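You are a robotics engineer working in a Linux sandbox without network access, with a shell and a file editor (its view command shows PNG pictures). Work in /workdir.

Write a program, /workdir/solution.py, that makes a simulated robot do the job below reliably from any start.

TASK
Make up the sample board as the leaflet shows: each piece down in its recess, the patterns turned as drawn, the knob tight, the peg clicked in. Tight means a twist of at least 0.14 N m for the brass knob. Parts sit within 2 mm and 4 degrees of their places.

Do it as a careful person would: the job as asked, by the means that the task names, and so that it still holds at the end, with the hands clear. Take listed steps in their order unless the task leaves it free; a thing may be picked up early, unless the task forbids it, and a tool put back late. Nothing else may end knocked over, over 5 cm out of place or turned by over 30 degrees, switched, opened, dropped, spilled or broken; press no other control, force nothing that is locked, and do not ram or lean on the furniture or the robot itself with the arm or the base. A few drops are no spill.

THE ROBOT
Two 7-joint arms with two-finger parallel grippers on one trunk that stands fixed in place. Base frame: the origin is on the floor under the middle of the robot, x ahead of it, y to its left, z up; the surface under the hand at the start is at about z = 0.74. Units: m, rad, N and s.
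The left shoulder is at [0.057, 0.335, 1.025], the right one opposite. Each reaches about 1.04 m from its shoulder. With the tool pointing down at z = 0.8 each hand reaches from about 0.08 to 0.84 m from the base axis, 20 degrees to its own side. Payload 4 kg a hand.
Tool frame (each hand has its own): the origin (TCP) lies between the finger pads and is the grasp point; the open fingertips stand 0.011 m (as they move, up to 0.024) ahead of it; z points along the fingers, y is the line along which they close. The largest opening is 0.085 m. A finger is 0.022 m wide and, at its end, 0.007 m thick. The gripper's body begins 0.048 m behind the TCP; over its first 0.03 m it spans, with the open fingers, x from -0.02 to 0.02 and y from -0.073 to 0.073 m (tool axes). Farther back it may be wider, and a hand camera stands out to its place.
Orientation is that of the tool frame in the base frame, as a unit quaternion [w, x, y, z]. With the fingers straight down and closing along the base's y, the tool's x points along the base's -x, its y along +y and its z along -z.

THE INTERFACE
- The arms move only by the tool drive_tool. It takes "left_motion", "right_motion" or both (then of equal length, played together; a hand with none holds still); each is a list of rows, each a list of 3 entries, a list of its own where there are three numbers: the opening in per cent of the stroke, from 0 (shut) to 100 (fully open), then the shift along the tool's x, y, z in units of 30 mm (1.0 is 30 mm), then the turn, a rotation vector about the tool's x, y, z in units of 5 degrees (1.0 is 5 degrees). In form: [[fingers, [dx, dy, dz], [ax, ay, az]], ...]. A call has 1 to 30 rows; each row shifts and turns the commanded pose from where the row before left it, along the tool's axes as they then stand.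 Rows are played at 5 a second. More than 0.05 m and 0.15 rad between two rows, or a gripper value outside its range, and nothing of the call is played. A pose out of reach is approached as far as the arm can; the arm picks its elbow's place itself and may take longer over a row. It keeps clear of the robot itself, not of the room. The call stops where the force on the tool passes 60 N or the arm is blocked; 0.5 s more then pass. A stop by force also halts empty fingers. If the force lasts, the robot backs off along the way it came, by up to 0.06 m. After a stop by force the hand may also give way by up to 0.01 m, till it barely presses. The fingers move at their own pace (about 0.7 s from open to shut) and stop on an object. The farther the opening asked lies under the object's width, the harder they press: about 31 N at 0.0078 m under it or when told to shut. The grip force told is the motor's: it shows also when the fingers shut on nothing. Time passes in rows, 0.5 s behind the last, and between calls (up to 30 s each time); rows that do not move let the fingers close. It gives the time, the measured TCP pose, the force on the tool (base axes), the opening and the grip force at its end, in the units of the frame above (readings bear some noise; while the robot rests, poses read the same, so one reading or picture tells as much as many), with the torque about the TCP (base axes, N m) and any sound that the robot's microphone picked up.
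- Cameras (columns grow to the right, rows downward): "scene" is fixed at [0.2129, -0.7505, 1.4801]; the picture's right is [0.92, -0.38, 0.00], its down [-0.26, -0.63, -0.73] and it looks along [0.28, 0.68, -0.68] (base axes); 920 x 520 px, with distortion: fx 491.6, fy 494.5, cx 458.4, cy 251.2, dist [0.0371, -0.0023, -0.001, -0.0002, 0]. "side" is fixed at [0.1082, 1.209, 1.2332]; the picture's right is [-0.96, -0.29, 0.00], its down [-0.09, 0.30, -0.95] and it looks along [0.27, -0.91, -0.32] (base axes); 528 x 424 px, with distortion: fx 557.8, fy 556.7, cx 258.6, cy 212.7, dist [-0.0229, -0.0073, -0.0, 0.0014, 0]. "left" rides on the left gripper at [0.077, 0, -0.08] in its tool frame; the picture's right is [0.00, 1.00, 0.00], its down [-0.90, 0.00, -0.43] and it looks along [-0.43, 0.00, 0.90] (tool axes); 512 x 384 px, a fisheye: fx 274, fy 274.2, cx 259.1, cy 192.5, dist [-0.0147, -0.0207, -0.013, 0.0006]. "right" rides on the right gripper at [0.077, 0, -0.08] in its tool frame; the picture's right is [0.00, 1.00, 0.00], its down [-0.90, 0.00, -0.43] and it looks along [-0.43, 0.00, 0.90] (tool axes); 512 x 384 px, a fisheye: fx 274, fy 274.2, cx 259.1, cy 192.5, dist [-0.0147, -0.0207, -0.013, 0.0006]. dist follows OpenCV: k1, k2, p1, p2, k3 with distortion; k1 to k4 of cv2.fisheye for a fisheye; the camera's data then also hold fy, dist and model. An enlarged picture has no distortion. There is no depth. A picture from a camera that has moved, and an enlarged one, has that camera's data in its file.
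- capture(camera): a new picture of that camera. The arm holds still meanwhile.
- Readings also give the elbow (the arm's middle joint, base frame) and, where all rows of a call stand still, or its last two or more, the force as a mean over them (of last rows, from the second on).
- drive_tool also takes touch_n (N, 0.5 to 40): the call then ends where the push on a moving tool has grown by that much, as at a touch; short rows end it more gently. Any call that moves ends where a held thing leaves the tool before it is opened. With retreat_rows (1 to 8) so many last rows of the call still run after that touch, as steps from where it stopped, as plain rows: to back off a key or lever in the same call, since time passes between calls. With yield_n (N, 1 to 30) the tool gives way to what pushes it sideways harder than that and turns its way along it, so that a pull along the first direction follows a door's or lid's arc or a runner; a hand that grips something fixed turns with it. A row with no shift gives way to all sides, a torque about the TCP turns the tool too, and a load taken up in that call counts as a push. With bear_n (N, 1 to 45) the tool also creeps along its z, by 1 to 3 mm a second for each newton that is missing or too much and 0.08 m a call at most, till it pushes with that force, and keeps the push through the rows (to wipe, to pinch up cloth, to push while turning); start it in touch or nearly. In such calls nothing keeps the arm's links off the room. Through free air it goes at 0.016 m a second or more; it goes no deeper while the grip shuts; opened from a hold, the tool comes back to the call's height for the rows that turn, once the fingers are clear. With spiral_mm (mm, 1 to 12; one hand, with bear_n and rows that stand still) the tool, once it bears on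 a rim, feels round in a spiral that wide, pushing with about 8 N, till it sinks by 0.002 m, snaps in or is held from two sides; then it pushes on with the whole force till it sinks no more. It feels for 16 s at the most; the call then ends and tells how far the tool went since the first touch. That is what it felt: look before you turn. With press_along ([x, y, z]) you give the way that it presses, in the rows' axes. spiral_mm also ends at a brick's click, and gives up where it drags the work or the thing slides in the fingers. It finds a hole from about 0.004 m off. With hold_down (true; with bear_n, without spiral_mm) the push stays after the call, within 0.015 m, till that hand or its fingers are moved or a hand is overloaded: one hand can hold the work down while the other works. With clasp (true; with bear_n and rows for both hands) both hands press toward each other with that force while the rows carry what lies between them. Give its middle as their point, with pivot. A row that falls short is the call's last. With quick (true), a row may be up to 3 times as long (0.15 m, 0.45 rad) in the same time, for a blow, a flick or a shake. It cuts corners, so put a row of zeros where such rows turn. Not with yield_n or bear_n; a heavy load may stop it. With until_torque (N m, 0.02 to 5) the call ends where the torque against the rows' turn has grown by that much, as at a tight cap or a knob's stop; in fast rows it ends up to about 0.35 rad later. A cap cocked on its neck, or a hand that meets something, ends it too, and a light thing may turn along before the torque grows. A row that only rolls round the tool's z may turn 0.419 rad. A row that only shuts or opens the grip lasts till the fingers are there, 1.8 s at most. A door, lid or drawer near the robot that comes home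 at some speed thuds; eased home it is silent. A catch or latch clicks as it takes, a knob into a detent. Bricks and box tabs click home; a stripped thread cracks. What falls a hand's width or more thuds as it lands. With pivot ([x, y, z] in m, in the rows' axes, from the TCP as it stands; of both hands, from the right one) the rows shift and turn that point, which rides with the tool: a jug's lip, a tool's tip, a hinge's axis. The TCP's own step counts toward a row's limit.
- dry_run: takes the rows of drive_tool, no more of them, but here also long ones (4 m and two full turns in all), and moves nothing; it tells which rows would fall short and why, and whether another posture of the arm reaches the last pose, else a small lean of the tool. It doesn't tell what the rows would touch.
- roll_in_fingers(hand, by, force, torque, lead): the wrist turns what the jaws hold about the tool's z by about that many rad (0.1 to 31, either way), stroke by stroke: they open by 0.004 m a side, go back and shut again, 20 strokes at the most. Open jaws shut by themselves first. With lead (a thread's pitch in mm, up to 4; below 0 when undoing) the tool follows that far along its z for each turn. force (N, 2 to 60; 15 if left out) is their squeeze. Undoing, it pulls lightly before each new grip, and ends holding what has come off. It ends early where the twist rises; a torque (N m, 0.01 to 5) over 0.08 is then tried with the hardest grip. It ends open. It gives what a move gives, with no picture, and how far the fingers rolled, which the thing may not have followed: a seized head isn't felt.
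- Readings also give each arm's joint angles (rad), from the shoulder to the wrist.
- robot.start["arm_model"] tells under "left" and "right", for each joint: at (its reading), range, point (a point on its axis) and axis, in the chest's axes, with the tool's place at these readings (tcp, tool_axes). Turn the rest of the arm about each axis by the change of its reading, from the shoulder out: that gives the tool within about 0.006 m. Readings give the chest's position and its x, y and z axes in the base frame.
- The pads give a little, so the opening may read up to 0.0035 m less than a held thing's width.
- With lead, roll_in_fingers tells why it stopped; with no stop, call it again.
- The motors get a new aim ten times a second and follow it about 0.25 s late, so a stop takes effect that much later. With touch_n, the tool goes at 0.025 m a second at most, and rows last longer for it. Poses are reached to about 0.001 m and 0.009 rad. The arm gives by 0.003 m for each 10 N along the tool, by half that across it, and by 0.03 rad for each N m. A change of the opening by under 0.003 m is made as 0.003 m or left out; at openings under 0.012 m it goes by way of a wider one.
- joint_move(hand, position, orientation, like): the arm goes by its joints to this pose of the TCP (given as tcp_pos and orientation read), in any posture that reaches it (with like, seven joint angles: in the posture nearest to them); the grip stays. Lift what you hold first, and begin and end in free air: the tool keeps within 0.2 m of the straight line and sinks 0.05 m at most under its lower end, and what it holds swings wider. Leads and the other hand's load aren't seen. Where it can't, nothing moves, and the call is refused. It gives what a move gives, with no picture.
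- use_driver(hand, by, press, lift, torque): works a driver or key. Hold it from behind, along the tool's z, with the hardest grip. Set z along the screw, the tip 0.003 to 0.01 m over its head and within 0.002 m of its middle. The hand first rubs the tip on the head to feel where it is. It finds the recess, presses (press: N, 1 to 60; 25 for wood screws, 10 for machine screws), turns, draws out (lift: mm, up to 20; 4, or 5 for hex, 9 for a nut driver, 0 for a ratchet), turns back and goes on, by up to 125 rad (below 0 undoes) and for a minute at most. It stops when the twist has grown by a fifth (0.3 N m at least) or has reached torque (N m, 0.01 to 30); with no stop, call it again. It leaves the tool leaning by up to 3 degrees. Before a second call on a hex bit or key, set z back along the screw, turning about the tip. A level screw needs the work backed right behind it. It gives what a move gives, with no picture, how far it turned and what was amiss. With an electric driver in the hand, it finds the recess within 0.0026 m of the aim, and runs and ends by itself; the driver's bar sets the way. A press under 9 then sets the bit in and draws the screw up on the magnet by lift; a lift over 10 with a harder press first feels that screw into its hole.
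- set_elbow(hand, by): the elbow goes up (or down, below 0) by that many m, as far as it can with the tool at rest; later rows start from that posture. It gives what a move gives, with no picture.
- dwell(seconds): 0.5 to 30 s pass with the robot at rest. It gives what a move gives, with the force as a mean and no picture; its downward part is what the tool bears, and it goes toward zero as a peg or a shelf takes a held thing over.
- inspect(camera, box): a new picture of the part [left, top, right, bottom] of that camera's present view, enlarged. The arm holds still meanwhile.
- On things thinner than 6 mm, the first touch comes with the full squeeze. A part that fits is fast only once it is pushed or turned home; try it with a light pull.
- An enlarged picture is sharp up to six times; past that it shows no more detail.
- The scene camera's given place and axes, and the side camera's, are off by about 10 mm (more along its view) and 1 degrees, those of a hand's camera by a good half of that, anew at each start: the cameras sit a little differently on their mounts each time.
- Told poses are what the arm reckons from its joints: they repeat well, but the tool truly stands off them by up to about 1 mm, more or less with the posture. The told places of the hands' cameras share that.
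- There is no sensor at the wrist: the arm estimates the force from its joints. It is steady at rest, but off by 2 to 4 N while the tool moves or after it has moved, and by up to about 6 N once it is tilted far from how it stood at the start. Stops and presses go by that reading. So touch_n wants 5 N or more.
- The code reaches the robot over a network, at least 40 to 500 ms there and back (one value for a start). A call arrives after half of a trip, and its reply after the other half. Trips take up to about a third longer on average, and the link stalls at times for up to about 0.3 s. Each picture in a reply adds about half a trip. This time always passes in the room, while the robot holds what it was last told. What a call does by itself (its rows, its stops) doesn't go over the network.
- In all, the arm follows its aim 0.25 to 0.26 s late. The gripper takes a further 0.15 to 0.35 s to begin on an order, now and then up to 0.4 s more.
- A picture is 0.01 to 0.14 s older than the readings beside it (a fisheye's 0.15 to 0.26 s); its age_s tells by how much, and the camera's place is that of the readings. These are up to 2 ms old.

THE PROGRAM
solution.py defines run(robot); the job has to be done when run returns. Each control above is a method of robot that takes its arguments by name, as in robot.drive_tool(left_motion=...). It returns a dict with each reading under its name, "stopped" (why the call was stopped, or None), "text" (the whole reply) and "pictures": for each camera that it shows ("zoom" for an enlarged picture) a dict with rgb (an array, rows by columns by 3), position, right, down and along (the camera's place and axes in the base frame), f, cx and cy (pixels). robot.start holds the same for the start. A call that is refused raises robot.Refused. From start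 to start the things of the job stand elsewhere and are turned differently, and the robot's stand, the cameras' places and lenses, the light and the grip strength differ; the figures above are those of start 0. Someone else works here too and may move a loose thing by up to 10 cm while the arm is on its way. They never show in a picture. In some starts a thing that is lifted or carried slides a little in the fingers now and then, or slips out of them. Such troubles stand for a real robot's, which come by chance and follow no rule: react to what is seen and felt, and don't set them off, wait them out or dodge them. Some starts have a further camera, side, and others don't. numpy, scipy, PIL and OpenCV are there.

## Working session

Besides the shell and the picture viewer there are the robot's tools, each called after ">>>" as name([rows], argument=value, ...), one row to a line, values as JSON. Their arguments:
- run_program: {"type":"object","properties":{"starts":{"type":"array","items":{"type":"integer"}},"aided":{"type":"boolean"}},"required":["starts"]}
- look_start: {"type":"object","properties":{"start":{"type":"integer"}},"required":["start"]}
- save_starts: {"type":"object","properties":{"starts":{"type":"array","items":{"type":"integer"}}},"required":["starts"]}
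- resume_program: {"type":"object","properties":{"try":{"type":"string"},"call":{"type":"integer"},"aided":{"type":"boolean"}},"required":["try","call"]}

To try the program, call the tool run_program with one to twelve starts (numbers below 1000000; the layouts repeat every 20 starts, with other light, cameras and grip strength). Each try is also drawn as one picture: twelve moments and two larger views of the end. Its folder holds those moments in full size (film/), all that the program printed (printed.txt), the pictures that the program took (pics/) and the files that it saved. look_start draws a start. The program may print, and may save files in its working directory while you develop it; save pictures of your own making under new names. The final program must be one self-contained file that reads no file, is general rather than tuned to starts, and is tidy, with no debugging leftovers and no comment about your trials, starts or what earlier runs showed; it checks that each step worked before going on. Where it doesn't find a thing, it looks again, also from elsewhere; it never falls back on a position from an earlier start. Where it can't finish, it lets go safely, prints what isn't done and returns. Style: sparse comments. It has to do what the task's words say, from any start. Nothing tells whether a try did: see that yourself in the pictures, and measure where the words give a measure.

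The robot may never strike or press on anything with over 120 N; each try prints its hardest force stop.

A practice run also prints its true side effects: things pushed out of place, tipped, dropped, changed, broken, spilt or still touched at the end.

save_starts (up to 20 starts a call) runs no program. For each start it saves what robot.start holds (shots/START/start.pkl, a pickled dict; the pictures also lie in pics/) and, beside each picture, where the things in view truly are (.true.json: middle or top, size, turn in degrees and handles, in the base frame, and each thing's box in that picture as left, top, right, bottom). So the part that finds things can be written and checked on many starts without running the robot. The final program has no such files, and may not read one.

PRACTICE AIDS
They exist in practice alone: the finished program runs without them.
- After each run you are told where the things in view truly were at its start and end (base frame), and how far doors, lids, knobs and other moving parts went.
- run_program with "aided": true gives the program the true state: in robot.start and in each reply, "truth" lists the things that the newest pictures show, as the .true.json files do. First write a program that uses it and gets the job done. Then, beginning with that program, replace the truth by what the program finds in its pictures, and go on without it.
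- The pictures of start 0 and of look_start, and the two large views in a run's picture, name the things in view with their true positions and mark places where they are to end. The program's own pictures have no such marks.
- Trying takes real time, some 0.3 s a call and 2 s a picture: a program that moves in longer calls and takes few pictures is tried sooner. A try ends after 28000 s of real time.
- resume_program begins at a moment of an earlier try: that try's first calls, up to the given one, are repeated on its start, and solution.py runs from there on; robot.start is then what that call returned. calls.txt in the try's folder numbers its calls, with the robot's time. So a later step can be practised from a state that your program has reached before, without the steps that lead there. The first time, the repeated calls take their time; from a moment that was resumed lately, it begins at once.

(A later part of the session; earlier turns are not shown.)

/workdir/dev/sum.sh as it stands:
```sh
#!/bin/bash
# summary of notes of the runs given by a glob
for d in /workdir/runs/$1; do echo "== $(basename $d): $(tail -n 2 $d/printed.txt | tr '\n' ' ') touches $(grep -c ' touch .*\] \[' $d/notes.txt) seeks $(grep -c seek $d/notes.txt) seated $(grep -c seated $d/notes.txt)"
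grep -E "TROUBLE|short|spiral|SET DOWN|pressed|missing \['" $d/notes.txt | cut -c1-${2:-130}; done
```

>>> run_program(starts=[140,141,142,143,144,145,146,147,148,149], aided=true)

```text
start 140: the program ran to its end; ended at 1127 s after 479 calls; force stops 0; side effects: none; picture: runs/027_start140/film.png
truly, at the start (base frame, m): sample board middle [0.488, -0.01, 0.755], turned -90.0 degrees; white tile middle [0.327, 0.384, 0.753], turned -4.0 degrees; white tile middle [0.368, -0.323, 0.755], turned -90.0 degrees; white tile middle [0.534, 0.296, 0.755], turned 166.0 degrees; white tile middle [0.435, -0.34, 0.755], turned -65.0 degrees; white tile middle [0.451, 0.305, 0.755], turned -169.0 degrees; white tile middle [0.429, -0.453, 0.755], turned 21.0 degrees; white tile middle [0.393, 0.426, 0.755], turned 10.0 degrees; white tile middle [0.502, -0.327, 0.755], turned 85.0 degrees; brass trim middle [0.6, 0.271, 0.755], turned 102.0 degrees; patterned tile middle [0.341, 0.252, 0.755], turned 128.0 degrees; patterned tile middle [0.339, -0.403, 0.755], turned -105.0 degrees; patterned tile middle [0.424, 0.213, 0.755], turned 11.0 degrees; patterned tile middle [0.584, -0.201, 0.755], turned -90.0 degrees; cream paint sample middle [0.498, -0.213, 0.755], turned 125.0 degrees; yellow paint sample middle [0.529, 0.206, 0.755], turned -179.0 degrees
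truly, at the end (base frame, m): sample board middle [0.488, -0.01, 0.755], turned -90.0 degrees; white tile middle [0.44, 0.044, 0.76], turned -90.0 degrees; white tile middle [0.44, -0.005, 0.76], turned -90.0 degrees; white tile middle [0.378, 0.094, 0.76], turned 90.0 degrees; white tile middle [0.44, -0.056, 0.76], turned 0.0 degrees; white tile middle [0.439, 0.095, 0.76], turned 180.0 degrees; white tile middle [0.378, -0.005, 0.76], turned 90.0 degrees; white tile middle [0.378, 0.045, 0.76], turned -90.0 degrees; white tile middle [0.377, -0.055, 0.76], turned -180.0 degrees; brass trim middle [0.486, 0.019, 0.76], turned 90.0 degrees; patterned tile middle [0.531, -0.005, 0.76], turned 90.0 degrees; patterned tile middle [0.53, -0.055, 0.76], turned -180.0 degrees; patterned tile middle [0.53, 0.095, 0.76], turned 0.0 degrees; patterned tile middle [0.53, 0.044, 0.76], turned -90.0 degrees; cream paint sample middle [0.591, 0.086, 0.76], turned 90.0 degrees; yellow paint sample middle [0.591, 0.019, 0.76], turned 90.0 degrees
Setback: the white tile slipped out of the fingers
Setback: the fingers did not get hold of the white tile
Setback: the white tile slipped out of the fingers
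Setback: the patterned tile slipped out of the fingers
Setback: the knob slipped out of the fingers
The sample board is made up.
sim 1127 cpu 129

start 141: the program ran to its end; ended at 911 s after 409 calls; force stops 0; side effects: none; picture: runs/027_start141/film.png
truly, at the start (base frame, m): sample board middle [0.452, 0.033, 0.755], turned -88.0 degrees; white tile middle [0.335, 0.482, 0.755], turned -28.0 degrees; white tile middle [0.399, -0.214, 0.755], turned -88.0 degrees; white tile middle [0.359, 0.283, 0.755], turned 115.0 degrees; white tile middle [0.535, -0.397, 0.755], turned 92.0 degrees; white tile middle [0.443, 0.353, 0.755], turned -90.0 degrees; white tile middle [0.46, -0.194, 0.755], turned -92.0 degrees; white tile middle [0.559, 0.239, 0.755], turned 144.0 degrees; white tile middle [0.454, -0.364, 0.755], turned -92.0 degrees; brass trim middle [0.604, 0.44, 0.755], turned -66.0 degrees; patterned tile middle [0.413, 0.535, 0.746], turned -179.0 degrees; patterned tile middle [0.38, -0.377, 0.755], turned 97.0 degrees; patterned tile middle [0.443, 0.268, 0.755], turned -90.0 degrees; patterned tile middle [0.457, -0.279, 0.755], turned -92.0 degrees; cream paint sample middle [0.631, -0.398, 0.755], turned 2.0 degrees; yellow paint sample middle [0.334, 0.362, 0.755], turned -41.0 degrees
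truly, at the end (base frame, m): sample board middle [0.452, 0.033, 0.755], turned -88.0 degrees; white tile middle [0.403, 0.087, 0.76], turned -89.0 degrees; white tile middle [0.405, 0.037, 0.76], turned -88.0 degrees; white tile middle [0.34, 0.135, 0.76], turned 91.0 degrees; white tile middle [0.344, -0.014, 0.76], turned -178.0 degrees; white tile middle [0.402, 0.137, 0.76], turned -88.0 degrees; white tile middle [0.405, -0.014, 0.76], turned -88.0 degrees; white tile middle [0.342, 0.035, 0.76], turned 92.0 degrees; white tile middle [0.341, 0.085, 0.76], turned 1.0 degrees; brass trim middle [0.448, 0.063, 0.76], turned -89.0 degrees; patterned tile middle [0.494, 0.04, 0.76], turned 91.0 degrees; patterned tile middle [0.496, -0.011, 0.76], turned -179.0 degrees; patterned tile middle [0.493, 0.089, 0.76], turned -88.0 degrees; patterned tile middle [0.491, 0.139, 0.76], turned 2.0 degrees; cream paint sample middle [0.553, 0.133, 0.76], turned 91.0 degrees; yellow paint sample middle [0.555, 0.066, 0.76], turned -88.0 degrees
Setback: the cream sample slipped out of the fingers
Setback: the patterned tile slipped out of the fingers
Setback: the marble sample slipped out of the fingers
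The sample board is made up.
sim 911 cpu 101

start 142: the program ran to its end; ended at 1129 s after 468 calls; force stops 0; side effects: none; picture: runs/027_start142/film.png
truly, at the start (base frame, m): sample board middle [0.467, 0.036, 0.755], turned -92.0 degrees; white tile middle [0.353, 0.451, 0.755], turned 104.0 degrees; white tile middle [0.419, -0.221, 0.755], turned -24.0 degrees; white tile middle [0.33, 0.283, 0.754], turned 125.0 degrees; white tile middle [0.339, -0.383, 0.755], turned 77.0 degrees; white tile middle [0.448, 0.393, 0.755], turned -99.0 degrees; white tile middle [0.501, -0.272, 0.755], turned -119.0 degrees; white tile middle [0.466, 0.48, 0.755], turned -178.0 degrees; white tile middle [0.449, -0.402, 0.755], turned 78.0 degrees; brass trim middle [0.628, 0.424, 0.755], turned -14.0 degrees; patterned tile middle [0.328, 0.375, 0.753], turned -154.0 degrees; patterned tile middle [0.336, -0.253, 0.755], turned 17.0 degrees; patterned tile middle [0.455, 0.262, 0.755], turned 83.0 degrees; patterned tile middle [0.433, -0.29, 0.755], turned -84.0 degrees; cream paint sample middle [0.488, -0.165, 0.755], turned -169.0 degrees; yellow paint sample middle [0.529, 0.278, 0.755], turned -91.0 degrees
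truly, at the end (base frame, m): sample board middle [0.467, 0.036, 0.755], turned -92.0 degrees; white tile middle [0.422, 0.092, 0.76], turned -2.0 degrees; white tile middle [0.418, -0.007, 0.76], turned -2.0 degrees; white tile middle [0.419, 0.042, 0.76], turned 88.0 degrees; white tile middle [0.359, 0.096, 0.76], turned 178.0 degrees; white tile middle [0.424, 0.143, 0.76], turned -92.0 degrees; white tile middle [0.355, -0.005, 0.76], turned -92.0 degrees; white tile middle [0.361, 0.145, 0.76], turned 88.0 degrees; white tile middle [0.357, 0.046, 0.76], turned 178.0 degrees; brass trim middle [0.466, 0.067, 0.76], turned -92.0 degrees; patterned tile middle [0.507, -0.011, 0.76], turned 177.0 degrees; patterned tile middle [0.514, 0.14, 0.76], turned -2.0 degrees; patterned tile middle [0.51, 0.04, 0.76], turned 88.0 degrees; patterned tile middle [0.512, 0.089, 0.76], turned -92.0 degrees; cream paint sample middle [0.574, 0.129, 0.76], turned -92.0 degrees; yellow paint sample middle [0.571, 0.062, 0.76], turned -93.0 degrees
Setback: the board is not where it was
Setback: the white tile slipped out of the fingers
Setback: the white tile slipped out of the fingers
Setback: the white tile is no longer where it was
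Setback: the marble sample slipped out of the fingers
Setback: the marble sample slipped out of the fingers
Setback: the marble sample slipped out of the fingers
The sample board is made up.
sim 1129 cpu 119

start 143: the program ran to its end; ended at 1272 s after 519 calls; force stops 0; side effects: none; picture: runs/027_start143/film.png
truly, at the start (base frame, m): sample board middle [0.58, -0.06, 0.755], turned -83.0 degrees; white tile middle [0.44, 0.359, 0.755], turned -37.0 degrees; white tile middle [0.485, -0.523, 0.752], turned 107.0 degrees; white tile middle [0.419, 0.198, 0.753], turned 99.0 degrees; white tile middle [0.42, -0.425, 0.753], turned -134.0 degrees; white tile middle [0.607, 0.234, 0.755], turned 73.0 degrees; white tile middle [0.609, -0.392, 0.755], turned 14.0 degrees; white tile middle [0.552, 0.372, 0.755], turned -38.0 degrees; white tile middle [0.568, -0.511, 0.754], turned -161.0 degrees; brass trim middle [0.693, 0.253, 0.755], turned -90.0 degrees; patterned tile middle [0.701, 0.398, 0.753], turned -64.0 degrees; patterned tile middle [0.515, -0.309, 0.755], turned 79.0 degrees; patterned tile middle [0.543, 0.168, 0.755], turned -90.0 degrees; patterned tile middle [0.543, -0.373, 0.755], turned -90.0 degrees; cream paint sample middle [0.616, -0.317, 0.755], turned -172.0 degrees; yellow paint sample middle [0.648, 0.147, 0.755], turned -90.0 degrees
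truly, at the end (base frame, m): sample board middle [0.608, -0.05, 0.755], turned -83.0 degrees; white tile middle [0.547, 0.048, 0.76], turned -82.0 degrees; white tile middle [0.499, -0.059, 0.76], turned -173.0 degrees; white tile middle [0.559, -0.051, 0.76], turned 98.0 degrees; white tile middle [0.554, -0.001, 0.76], turned 7.0 degrees; white tile middle [0.493, -0.01, 0.76], turned 8.0 degrees; white tile middle [0.505, -0.109, 0.76], turned 7.0 degrees; white tile middle [0.486, 0.04, 0.76], turned -83.0 degrees; white tile middle [0.566, -0.101, 0.76], turned -83.0 degrees; brass trim middle [0.602, -0.021, 0.76], turned -83.0 degrees; patterned tile middle [0.636, 0.059, 0.76], turned 7.0 degrees; patterned tile middle [0.65, -0.04, 0.76], turned 97.0 degrees; patterned tile middle [0.643, 0.009, 0.76], turned -83.0 degrees; patterned tile middle [0.656, -0.09, 0.76], turned -173.0 degrees; cream paint sample middle [0.697, 0.059, 0.76], turned -83.0 degrees; yellow paint sample middle [0.707, -0.007, 0.76], turned -82.0 degrees
Setback: the board has been moved
The sample board is made up.
sim 1272 cpu 200

start 144: the program ran to its end; ended at 1076 s after 464 calls; force stops 0; side effects: none; picture: runs/027_start144/film.png
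truly, at the start (base frame, m): sample board middle [0.538, 0.04, 0.755], turned -90.0 degrees; white tile middle [0.418, 0.438, 0.755], turned -90.0 degrees; white tile middle [0.395, -0.281, 0.755], turned -5.0 degrees; white tile middle [0.573, 0.338, 0.755], turned -165.0 degrees; white tile middle [0.599, -0.385, 0.755], turned 15.0 degrees; white tile middle [0.504, 0.393, 0.755], turned -162.0 degrees; white tile middle [0.505, -0.151, 0.755], turned -22.0 degrees; white tile middle [0.395, 0.503, 0.752], turned -169.0 degrees; white tile middle [0.471, -0.358, 0.755], turned -77.0 degrees; brass trim middle [0.643, 0.353, 0.755], turned -90.0 degrees; patterned tile middle [0.382, 0.324, 0.755], turned -18.0 degrees; patterned tile middle [0.384, -0.2, 0.753], turned 154.0 degrees; patterned tile middle [0.587, 0.255, 0.755], turned 123.0 degrees; patterned tile middle [0.518, -0.277, 0.755], turned 20.0 degrees; cream paint sample middle [0.693, -0.378, 0.754], turned 36.0 degrees; yellow paint sample middle [0.65, 0.5, 0.752], turned -11.0 degrees
truly, at the end (base frame, m): sample board middle [0.538, 0.04, 0.755], turned -90.0 degrees; white tile middle [0.428, -0.005, 0.76], turned -180.0 degrees; white tile middle [0.49, 0.044, 0.76], turned 0.0 degrees; white tile middle [0.428, 0.145, 0.76], turned 180.0 degrees; white tile middle [0.49, 0.095, 0.76], turned 90.0 degrees; white tile middle [0.428, 0.094, 0.76], turned 180.0 degrees; white tile middle [0.49, 0.145, 0.76], turned 0.0 degrees; white tile middle [0.427, 0.045, 0.76], turned 90.0 degrees; white tile middle [0.49, -0.005, 0.76], turned -1.0 degrees; brass trim middle [0.535, 0.07, 0.76], turned -90.0 degrees; patterned tile middle [0.58, 0.095, 0.76], turned -90.0 degrees; patterned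 tile middle [0.58, 0.145, 0.76], turned 0.0 degrees; patterned tile middle [0.58, 0.045, 0.76], turned 90.0 degrees; patterned tile middle [0.58, -0.006, 0.76], turned -180.0 degrees; cream paint sample middle [0.641, 0.137, 0.76], turned 90.0 degrees; yellow paint sample middle [0.641, 0.069, 0.76], turned -90.0 degrees
Setback: the white tile slipped out of the fingers
Setback: the white tile slipped out of the fingers
Setback: the white tile slipped out of the fingers
Setback: the white tile slipped out of the fingers
Setback: the patterned tile slipped out of the fingers
Setback: the patterned tile slipped out of the fingers
The sample board is made up.
sim 1076 cpu 113

start 145: the program ran to its end; ended at 982 s after 374 calls; force stops 0; side effects: none; picture: runs/027_start145/film.png
truly, at the start (base frame, m): sample board middle [0.488, -0.06, 0.755], turned -90.0 degrees; white tile middle [0.332, 0.37, 0.752], turned 175.0 degrees; white tile middle [0.369, -0.385, 0.755], turned -89.0 degrees; white tile middle [0.384, 0.129, 0.755], turned 89.0 degrees; white tile middle [0.507, -0.513, 0.755], turned -6.0 degrees; white tile middle [0.527, 0.193, 0.755], turned 30.0 degrees; white tile middle [0.402, -0.281, 0.755], turned 40.0 degrees; white tile middle [0.466, 0.382, 0.755], turned -22.0 degrees; white tile middle [0.382, -0.519, 0.755], turned 55.0 degrees; brass trim middle [0.591, 0.301, 0.755], turned 98.0 degrees; patterned tile middle [0.353, 0.26, 0.755], turned 91.0 degrees; patterned tile middle [0.321, -0.26, 0.754], turned 20.0 degrees; patterned tile middle [0.457, 0.178, 0.755], turned -90.0 degrees; patterned tile middle [0.444, -0.383, 0.755], turned -89.0 degrees; cream paint sample middle [0.517, -0.297,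 0.755], turned -89.0 degrees; yellow paint sample middle [0.614, 0.153, 0.755], turned -51.0 degrees
truly, at the end (base frame, m): sample board middle [0.488, -0.06, 0.755], turned -90.0 degrees; white tile middle [0.44, -0.005, 0.76], turned 90.0 degrees; white tile middle [0.44, -0.055, 0.76], turned 0.0 degrees; white tile middle [0.44, 0.044, 0.76], turned 90.0 degrees; white tile middle [0.378, -0.055, 0.76], turned 90.0 degrees; white tile middle [0.378, 0.045, 0.76], turned 0.0 degrees; white tile middle [0.44, -0.105, 0.76], turned 90.0 degrees; white tile middle [0.378, -0.005, 0.76], turned -90.0 degrees; white tile middle [0.377, -0.105, 0.76], turned 90.0 degrees; brass trim middle [0.486, -0.031, 0.76], turned 90.0 degrees; patterned tile middle [0.53, -0.056, 0.76], turned 90.0 degrees; patterned tile middle [0.53, -0.105, 0.76], turned -180.0 degrees; patterned tile middle [0.53, -0.006, 0.76], turned -90.0 degrees; patterned tile middle [0.531, 0.045, 0.76], turned 0.0 degrees; cream paint sample middle [0.591, 0.037, 0.76], turned -90.0 degrees; yellow paint sample middle [0.591, -0.031, 0.76], turned -90.0 degrees
The sample board is made up.
sim 982 cpu 90

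start 146: the program ran to its end; ended at 868 s after 394 calls; force stops 0; side effects: none; picture: runs/027_start146/film.png
truly, at the start (base frame, m): sample board middle [0.488, 0.023, 0.755], turned -90.0 degrees; white tile middle [0.312, 0.42, 0.752], turned -59.0 degrees; white tile middle [0.347, -0.303, 0.755], turned -88.0 degrees; white tile middle [0.329, 0.228, 0.755], turned -172.0 degrees; white tile middle [0.316, -0.418, 0.755], turned -131.0 degrees; white tile middle [0.443, 0.353, 0.755], turned -90.0 degrees; white tile middle [0.419, -0.216, 0.755], turned -88.0 degrees; white tile middle [0.443, 0.438, 0.755], turned -90.0 degrees; white tile middle [0.491, -0.398, 0.755], turned -36.0 degrees; brass trim middle [0.639, 0.384, 0.753], turned -110.0 degrees; patterned tile middle [0.368, 0.353, 0.755], turned -90.0 degrees; patterned tile middle [0.35, -0.234, 0.755], turned -121.0 degrees; patterned tile middle [0.443, 0.268, 0.755], turned -90.0 degrees; patterned tile middle [0.422, -0.301, 0.755], turned -88.0 degrees; cream paint sample middle [0.494, -0.214, 0.755], turned -88.0 degrees; yellow paint sample middle [0.515, 0.304, 0.755], turned -153.0 degrees
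truly, at the end (base frame, m): sample board middle [0.488, 0.023, 0.755], turned -90.0 degrees; white tile middle [0.379, 0.128, 0.76], turned 180.0 degrees; white tile middle [0.377, 0.028, 0.76], turned -90.0 degrees; white tile middle [0.44, 0.078, 0.76], turned 180.0 degrees; white tile middle [0.44, 0.027, 0.76], turned 0.0 degrees; white tile middle [0.441, 0.128, 0.76], turned -90.0 degrees; white tile middle [0.439, -0.022, 0.76], turned -90.0 degrees; white tile middle [0.378, 0.078, 0.76], turned 180.0 degrees; white tile middle [0.378, -0.021, 0.76], turned 0.0 degrees; brass trim middle [0.485, 0.053, 0.76], turned -90.0 degrees; patterned tile middle [0.53, 0.027, 0.76], turned 90.0 degrees; patterned tile middle [0.53, 0.127, 0.76], turned 0.0 degrees; patterned tile middle [0.53, 0.077, 0.76], turned -90.0 degrees; patterned tile middle [0.529, -0.023, 0.76], turned -180.0 degrees; cream paint sample middle [0.591, 0.119, 0.76], turned -90.0 degrees; yellow paint sample middle [0.591, 0.052, 0.76], turned -90.0 degrees
Setback: the fingers did not get hold of the white tile
Setback: the white tile has slid too far in the fingers
The sample board is made up.
sim 868 cpu 97

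start 147: the program ran to its end; ended at 1535 s after 573 calls; force stops 0; side effects: none; picture: runs/027_start147/film.png
truly, at the start (base frame, m): sample board middle [0.538, -0.06, 0.755], turned -90.0 degrees; white tile middle [0.406, 0.344, 0.755], turned 99.0 degrees; white tile middle [0.384, -0.39, 0.755], turned -5.0 degrees; white tile middle [0.413, 0.126, 0.755], turned -78.0 degrees; white tile middle [0.429, -0.481, 0.755], turned -66.0 degrees; white tile middle [0.493, 0.253, 0.755], turned -90.0 degrees; white tile middle [0.51, -0.303, 0.755], turned 1.0 degrees; white tile middle [0.491, 0.364, 0.755], turned 73.0 degrees; white tile middle [0.55, -0.523, 0.751], turned 85.0 degrees; brass trim middle [0.643, 0.253, 0.755], turned -90.0 degrees; patterned tile middle [0.392, 0.231, 0.755], turned -107.0 degrees; patterned tile middle [0.418, -0.32, 0.755], turned -14.0 degrees; patterned tile middle [0.511, 0.123, 0.755], turned -83.0 degrees; patterned tile middle [0.521, -0.394, 0.755], turned -109.0 degrees; cream paint sample middle [0.68, -0.403, 0.754], turned -99.0 degrees; yellow paint sample middle [0.576, 0.199, 0.755], turned 0.0 degrees
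truly, at the end (base frame, m): sample board middle [0.538, -0.06, 0.755], turned -90.0 degrees; white tile middle [0.49, -0.005, 0.76], turned 90.0 degrees; white tile middle [0.49, -0.055, 0.76], turned 0.0 degrees; white tile middle [0.428, 0.044, 0.76], turned -90.0 degrees; white tile middle [0.429, -0.055, 0.76], turned 0.0 degrees; white tile middle [0.49, 0.045, 0.76], turned -90.0 degrees; white tile middle [0.429, -0.105, 0.76], turned 0.0 degrees; white tile middle [0.429, -0.005, 0.76], turned 0.0 degrees; white tile middle [0.49, -0.105, 0.76], turned 180.0 degrees; brass trim middle [0.535, -0.03, 0.76], turned -90.0 degrees; patterned tile middle [0.581, -0.056, 0.76], turned 90.0 degrees; patterned tile middle [0.58, 0.045, 0.76], turned 0.0 degrees; patterned tile middle [0.58, -0.005, 0.76], turned -90.0 degrees; patterned tile middle [0.58, -0.106, 0.76], turned 180.0 degrees; cream paint sample middle [0.641, 0.037, 0.76], turned -90.0 degrees; yellow paint sample middle [0.64, -0.03, 0.76], turned -90.0 degrees
Setback: the fingers did not get hold of the trim
Setback: the white tile slipped out of the fingers
Setback: the white tile slipped out of the fingers
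Setback: the white tile slipped out of the fingers
Setback: the yellow sample slipped out of the fingers
Setback: the yellow sample cannot be taken hold of
Setback: the yellow sample cannot be taken hold of
Setback: the yellow sample cannot be taken hold of
Setback: the yellow sample cannot be taken hold of
Setback: the yellow sample cannot be taken hold of
Setback: the yellow sample cannot be taken hold of
Setback: the yellow sample cannot be taken hold of
The sample board is made up.
sim 1535 cpu 255

start 148: the program ran to its end; ended at 1038 s after 434 calls; force stops 0; side effects: none; picture: runs/027_start148/film.png
truly, at the start (base frame, m): sample board middle [0.435, -0.015, 0.755], turned -88.0 degrees; white tile middle [0.318, 0.388, 0.755], turned -90.0 degrees; white tile middle [0.271, -0.359, 0.755], turned -77.0 degrees; white tile middle [0.291, 0.453, 0.752], turned -21.0 degrees; white tile middle [0.289, -0.457, 0.755], turned -114.0 degrees; white tile middle [0.393, 0.303, 0.755], turned -90.0 degrees; white tile middle [0.364, -0.262, 0.755], turned 3.0 degrees; white tile middle [0.292, 0.182, 0.755], turned 50.0 degrees; white tile middle [0.387, -0.431, 0.755], turned -87.0 degrees; brass trim middle [0.543, 0.303, 0.755], turned -90.0 degrees; patterned tile middle [0.318, 0.303, 0.755], turned -90.0 degrees; patterned tile middle [0.298, -0.28, 0.755], turned -13.0 degrees; patterned tile middle [0.393, 0.218, 0.755], turned -90.0 degrees; patterned tile middle [0.383, -0.346, 0.755], turned -87.0 degrees; cream paint sample middle [0.546, -0.231, 0.755], turned 37.0 degrees; yellow paint sample middle [0.458, 0.184, 0.755], turned 94.0 degrees
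truly, at the end (base frame, m): sample board middle [0.435, -0.015, 0.755], turned -88.0 degrees; white tile middle [0.385, 0.038, 0.76], turned -177.0 degrees; white tile middle [0.388, -0.012, 0.76], turned 2.0 degrees; white tile middle [0.383, 0.088, 0.76], turned -88.0 degrees; white tile middle [0.328, -0.065, 0.76], turned 2.0 degrees; white tile middle [0.323, 0.035, 0.76], turned -87.0 degrees; white tile middle [0.389, -0.062, 0.76], turned 2.0 degrees; white tile middle [0.321, 0.085, 0.76], turned 2.0 degrees; white tile middle [0.325, -0.015, 0.76], turned 2.0 degrees; brass trim middle [0.431, 0.015, 0.76], turned -87.0 degrees; patterned tile middle [0.479, -0.058, 0.76], turned -178.0 degrees; patterned tile middle [0.477, -0.009, 0.76], turned 93.0 degrees; patterned tile middle [0.475, 0.042, 0.76], turned -87.0 degrees; patterned tile middle [0.473, 0.092, 0.76], turned 2.0 degrees; cream paint sample middle [0.534, 0.086, 0.76], turned 93.0 degrees; yellow paint sample middle [0.538, 0.019, 0.76], turned 92.0 degrees
Setback: the white tile slipped out of the fingers
Setback: the patterned tile slipped out of the fingers
Setback: the marble sample slipped out of the fingers
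Setback: the knob slipped out of the fingers
The sample board is made up.
sim 1037 cpu 114

start 149: the program ran to its end; ended at 861 s after 379 calls; force stops 0; side effects: none; picture: runs/027_start149/film.png
truly, at the start (base frame, m): sample board middle [0.538, -0.06, 0.755], turned -90.0 degrees; white tile middle [0.412, 0.383, 0.755], turned -162.0 degrees; white tile middle [0.682, -0.39, 0.754], turned -24.0 degrees; white tile middle [0.385, 0.141, 0.755], turned 138.0 degrees; white tile middle [0.365, -0.471, 0.752], turned -124.0 degrees; white tile middle [0.504, 0.241, 0.755], turned 86.0 degrees; white tile middle [0.496, -0.311, 0.755], turned -14.0 degrees; white tile middle [0.502, 0.339, 0.755], turned -77.0 degrees; white tile middle [0.601, -0.472, 0.755], turned -36.0 degrees; brass trim middle [0.646, 0.389, 0.754], turned 78.0 degrees; patterned tile middle [0.603, 0.163, 0.755], turned 148.0 degrees; patterned tile middle [0.589, -0.241, 0.755], turned -92.0 degrees; patterned tile middle [0.476, 0.17, 0.755], turned -93.0 degrees; patterned tile middle [0.451, -0.474, 0.755], turned 180.0 degrees; cream paint sample middle [0.603, -0.329, 0.755], turned -57.0 degrees; yellow paint sample middle [0.67, 0.238, 0.754], turned 30.0 degrees
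truly, at the end (base frame, m): sample board middle [0.538, -0.06, 0.755], turned -90.0 degrees; white tile middle [0.491, 0.045, 0.76], turned -180.0 degrees; white tile middle [0.49, -0.055, 0.76], turned -90.0 degrees; white tile middle [0.429, -0.055, 0.76], turned 90.0 degrees; white tile middle [0.491, -0.005, 0.76], turned 0.0 degrees; white tile middle [0.428, -0.006, 0.76], turned 90.0 degrees; white tile middle [0.49, -0.105, 0.76], turned 0.0 degrees; white tile middle [0.429, 0.045, 0.76], turned -90.0 degrees; white tile middle [0.428, -0.105, 0.76], turned 0.0 degrees; brass trim middle [0.535, -0.03, 0.76], turned 90.0 degrees; patterned tile middle [0.581, -0.055, 0.76], turned 90.0 degrees; patterned tile middle [0.58, -0.006, 0.76], turned -90.0 degrees; patterned tile middle [0.58, 0.045, 0.76], turned 0.0 degrees; patterned tile middle [0.581, -0.106, 0.76], turned -180.0 degrees; cream paint sample middle [0.642, 0.037, 0.76], turned -90.0 degrees; yellow paint sample middle [0.641, -0.03, 0.76], turned 90.0 degrees
Setback: the patterned tile is no longer where it was
The sample board is made up.
sim 861 cpu 95
```

```bash
cd /workdir/dev && ./sum.sh '027_*' 110 | grep -v "SET DOWN"; grep -h probe ../runs/027_*/notes.txt | awk '{printf "%s ", $4}'
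```

```text
== 027_start140: The sample board is made up. sim 1127 cpu 129  touches 20 seeks 5 seated 27
  256 TROUBLE the white tile slipped out of the fingers
  284 TROUBLE the fingers did not get hold of the white tile
  310 TROUBLE the white tile slipped out of the fingers
  588 TROUBLE the patterned tile slipped out of the fingers
  746 TROUBLE the knob slipped out of the fingers
 1098  pressed [-0.4  0.2  9.9] snap
== 027_start141: The sample board is made up. sim 911 cpu 101  touches 22 seeks 6 seated 26
  361 TROUBLE the cream sample slipped out of the fingers
  533 TROUBLE the patterned tile slipped out of the fingers
  593 TROUBLE the marble sample slipped out of the fingers
  885  pressed [ 0.4 -0.6 -0.4] snap
== 027_start142: The sample board is made up. sim 1129 cpu 119  touches 24 seeks 6 seated 23
   39 TROUBLE the board is not where it was
  254 TROUBLE the white tile slipped out of the fingers
  379 TROUBLE the white tile slipped out of the fingers
  460 TROUBLE the white tile is no longer where it was
  738 TROUBLE the marble sample slipped out of the fingers
  762 TROUBLE the marble sample slipped out of the fingers
  789 TROUBLE the marble sample slipped out of the fingers
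 1106  pressed [-0.4 -0.4 10.3] snap
== 027_start143: The sample board is made up. sim 1272 cpu 200  touches 20 seeks 7 seated 23
   64 TROUBLE the board has been moved
  252 missing ['patterned tile']
  735 missing ['patterned tile']
 1249  pressed [-0.1 -0.1 11.2] snap
== 027_start144: The sample board is made up. sim 1076 cpu 113  touches 21 seeks 8 seated 23
  301 TROUBLE the white tile slipped out of the fingers
  324 TROUBLE the white tile slipped out of the fingers
  378 TROUBLE the white tile slipped out of the fingers
  421 TROUBLE the white tile slipped out of the fingers
  494   short right [-5.2  1.3 -1.5] [-0.4  0.3  0.4] None [-1.6  0.7 -1.6  1.8  0.7  1.4  1.3] [ 46.1 115.3 2
  560 TROUBLE the patterned tile slipped out of the fingers
  634 TROUBLE the patterned tile slipped out of the fingers
 1050  pressed [ 0.   0.4 10.9] snap
== 027_start145: The sample board is made up. sim 982 cpu 90  touches 23 seeks 4 seated 23
  413  spiral [0.7 2.4 0.7] [0.3 0.2 0.6] [-1.2 -0.5  1.7]
  941   short left [-0.6  0.7 -6.6] [ 0.2  0.4 -0. ] None [ 0.6  1.1 -0.1  0.8 -0.2  1.1 -2.2] [ 68.5 116.2 21
  948   short left [ 2.3  1.6 -2.9] [ 0.2 -0.   0. ] None [-0.2  0.2  0.5  1.8 -0.1  1.2 -2. ] [ 46.8 116.  21
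  958  pressed [0.  0.8 0.2] snap
== 027_start146: The sample board is made up. sim 868 cpu 97  touches 21 seeks 4 seated 26
  201 TROUBLE the fingers did not get hold of the white tile
  339 TROUBLE the white tile has slid too far in the fingers
  843  pressed [ 0.2 -0.5  0.4] snap
== 027_start147: The sample board is made up. sim 1535 cpu 255  touches 21 seeks 15 seated 24
  179 TROUBLE the fingers did not get hold of the trim
  402 TROUBLE the white tile slipped out of the fingers
  432 TROUBLE the white tile slipped out of the fingers
  488 TROUBLE the white tile slipped out of the fingers
  589 TROUBLE the yellow sample slipped out of the fingers
  607 TROUBLE the yellow sample cannot be taken hold of
  637 TROUBLE the yellow sample cannot be taken hold of
  667 TROUBLE the yellow sample cannot be taken hold of
  780 TROUBLE the yellow sample cannot be taken hold of
  803 TROUBLE the yellow sample cannot be taken hold of
  826 TROUBLE the yellow sample cannot be taken hold of
  852 TROUBLE the yellow sample cannot be taken hold of
 1493   short left [-0.1 -0.3 -5.1] [-0.1  0.   0. ] None [ 0.8  1.1  0.6  0.7 -0.7  1.2 -2.5] [ 69.6 110.8 27
 1510  pressed [ 0.  -0.4  0.5] snap
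== 027_start148: The sample board is made up. sim 1037 cpu 114  touches 22 seeks 7 seated 27
  202 TROUBLE the white tile slipped out of the fingers
  539 TROUBLE the patterned tile slipped out of the fingers
  654 TROUBLE the marble sample slipped out of the fingers
  733 TROUBLE the knob slipped out of the fingers
 1010  pressed [-0.9  0.2 10.7] snap
== 027_start149: The sample board is made up. sim 861 cpu 95  touches 24 seeks 4 seated 23
  508 TROUBLE the patterned tile is no longer where it was
  827   short left [-0.2  1.5 -7.4] [-0.2  0.4 -0. ] None [ 0.9  1.2  0.8  0.6 -0.9  1.3 -2.5] [ 70.6 119.5 27
  842  pressed [ 0.7 -0.2 -0.3] snap
0.40 0.40 -0.40 -0.50 0.00 -0.20 0.10 0.20 -0.10 0.10 0.40 -0.00 0.20 -0.10 0.10 -0.10 -0.70 -0.30 -0.40 -0.60 
```

```bash
cd /workdir/dev && ls && wc -l p[0-9]*_*.py && cat build.sh && ls ../runs | tail -15
```

```text
base.py
build.sh
cam.py
collect.py
debug.py
ed.py
fix0.pkl
head0.py
lib.py
mont.py
old
p1_geometry.py
p2_kit.py
p3_vision.py
p4_find.py
p5_hand.py
p6_plan.py
p7_job.py
show.py
sum.sh
t1.py
t10.py
t11.py
t12.py
t13.py
t14.py
t15.py
t16.py
t17.py
t18.py
t19.py
t2.py
t20.py
t21.py
t22.py
t23.py
t24.py
t25.py
t26.py
t27.py
t28.py
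t29.py
t3.py
t30.py
t31.py
t32.py
t33.py
t34.py
t35.py
t36.py
t37.py
t38.py
t39.py
t4.py
t40.py
t41.py
t42.py
t43.py
t44.py
t45.py
t46.py
t47.py
t48.py
t49.py
t5.py
t50.py
t51.py
t52.py
t53.py
t54.py
t55.py
t56.py
t57.py
t58.py
t59.py
t6.py
t60.py
t61.py
t62.py
t63.py
t64.py
t65.py
t66.py
t67.py
t68.py
t7.py
t8.py
t9.py
x1.py
x2.py
  232 p1_geometry.py
   57 p2_kit.py
  202 p3_vision.py
  391 p4_find.py
  216 p5_hand.py
  216 p6_plan.py
  511 p7_job.py
 1825 total
#!/bin/bash
cd /workdir/dev
if [ "$1" = final ]; then cat p[0-9]*_*.py | grep -v '#D$' > ../solution.py
else cat p[0-9]*_*.py debug.py > ../solution.py; echo "$1" >> ../solution.py; fi
python3 -m py_compile ../solution.py && wc -l ../solution.py; rm -rf ../__pycache__
025_start138
025_start139
025_start46
026_start132
026_start133
027_start140
027_start141
027_start142
027_start143
027_start144
027_start145
027_start146
027_start147
027_start148
027_start149
```

```bash
cd /workdir/runs/027_start147 && cat printed.txt | head -60; echo ----; awk '{ if ($1+0>=480 && $1+0<=900) print }' notes.txt | cut -c1-220 | head -120
```

```text
Setback: the fingers did not get hold of the trim
Setback: the white tile slipped out of the fingers
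Setback: the white tile slipped out of the fingers
Setback: the white tile slipped out of the fingers
Setback: the yellow sample slipped out of the fingers
Setback: the yellow sample cannot be taken hold of
Setback: the yellow sample cannot be taken hold of
Setback: the yellow sample cannot be taken hold of
Setback: the yellow sample cannot be taken hold of
Setback: the yellow sample cannot be taken hold of
Setback: the yellow sample cannot be taken hold of
Setback: the yellow sample cannot be taken hold of
The sample board is made up.
sim 1535 cpu 255
----
  486  grip False 44.80 [ 0.9 -1.1  0.4] [ 0.2 -0.5  0.2] 0.00
  488 TROUBLE the white tile slipped out of the fingers
  492 seek 0.79 [-0.3  0.7  0.3]
  505   found white tile [ 425.7 -245.1  754.8] 0.17
  505 missing []
  505 PICK right white tile [ 425.7 -245.1  754.8] lean 0 0.00
  512  refind 0.91 [ 0.2 -0.4  0.1] 0.17 0.02
  519  grip False 44.80 [ 2.2 -0.6  0.6] [ 0.3 -0.4  0.3] 0.00
  522  held 0.91 [-0.1 -0.2 -0.2] [ 0.   1.2 -0. ]
  522  board 0.83 [-0.4  0.   0.3] [ 1.2 -1.  -1.3]
  527  touch [-0.4 -0.6  0.3] [ 0.2  0.3 -0. ] [ 0.  -1.2  1.5]
  530  seated 0.96 [-0.6 -0.1 -0.2] -0.06 0.28 True
  534 seek 0.80 [-0.3  0.6  0.1]
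  534 PICK right cream sample [ 680.  -403.2  755.4] lean 10 1.00
  541  refind 0.82 [ 0.5  0.2 -0.7] 24.00 21.83
  548  grip False 60.10 [ 1.  -1.1  0.1] [-0.4 -0.1  0.9] 0.00
  552  held 0.94 [-0.3 -0.1 -0.2] [-0.  -0.3  0.1]
  552  board 0.91 [-0.3  0.6 -0.2] [0.7 0.2 0.2]
  557  touch [0.7 0.2 4.9] [ 0.2 -0.2  0.1] [ 0.5 -0.5  1.1]
  559  held 0.94 [ 0.  0. -0.] [-0.  0.  0.]
  559  board 0.92 [-0.2  0.7  0.4] [ 1.2 -0.2  0.5]
  564  touch [ 0.4 -0.2  0.2] [-0.2  0.1  0.1] [ 1.5 -1.2  0.7]
  567  seated 0.91 [-0.   0.5  0.2] 0.30 0.14 True
  573 PICK left yellow sample [575.7 198.5 755.8] lean 0 0.00
  576  refind 0.97 [ 0.4  0.3 -0.4] 0.45 0.06
  583  grip False 40.00 [-1.2  1.   0.7] [-0.2 -0.2  0.3] 0.00
  587  held 0.92 [-0.3  0.1 -0.3] [-0.   0.2 -0. ]
  587  board 0.96 [-0.1 -0.5  0.2] [0.4 0.2 4. ]
  589 TROUBLE the yellow sample slipped out of the fingers
  592 seek 0.75 [-0.6 -0.7  0.7]
  607   found yellow sample [638.  -30.6 762.7] 7.28
  607 missing []
  607 TROUBLE the yellow sample cannot be taken hold of
  622 seek 0.75 [-0.2 -0.9  0.5]
  637   found yellow sample [638.  -30.6 762.8] 7.35
  637 missing []
  637 TROUBLE the yellow sample cannot be taken hold of
  653 seek 0.75 [-0.2 -0.6  0.4]
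  667   found yellow sample [638.1 -30.7 762.8] 7.38
  667 missing []
  667 TROUBLE the yellow sample cannot be taken hold of
  683 seek 0.75 [-0.7 -0.4  0.1]
  732   found patterned tile [ 417.9 -319.6  755.7] 0.07
  732   found patterned tile [ 520.7 -393.7  755.5] 0.10
  732   found wood sample [ 601.6 -425.1  756.2] 0.28
  732   found patterned tile [511.1 122.9 755.4] 0.04
  732   found yellow sample [638.7 -30.4 761.8] 9.02
  732   found marble sample [ 577.1 -281.9  756. ] 0.04
  732   found patterned tile [392.4 230.7 755.6] 0.06
  732   found orange sample [568.3 393.4 753. ] 14.97
  732 missing []
  766 seek 0.74 [-0.3  0.3  0.1]
  780 missing []
  780 TROUBLE the yellow sample cannot be taken hold of
  787 seek 0.80 [0.  0.6 0.2]
  803   found yellow sample [638.  -30.3 761.8] 8.33
  803 missing []
  803 TROUBLE the yellow sample cannot be taken hold of
  812 seek 0.78 [0.  0.7 0.2]
  826   found yellow sample [637.9 -30.3 762.7] 8.06
  826 missing []
  826 TROUBLE the yellow sample cannot be taken hold of
  838 seek 0.78 [0.2 0.8 0.3]
  852   found yellow sample [638.  -30.1 763.2] 8.01
  852 missing []
  852 TROUBLE the yellow sample cannot be taken hold of
  866 seek 0.78 [-0.1  0.8  0.6]
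```

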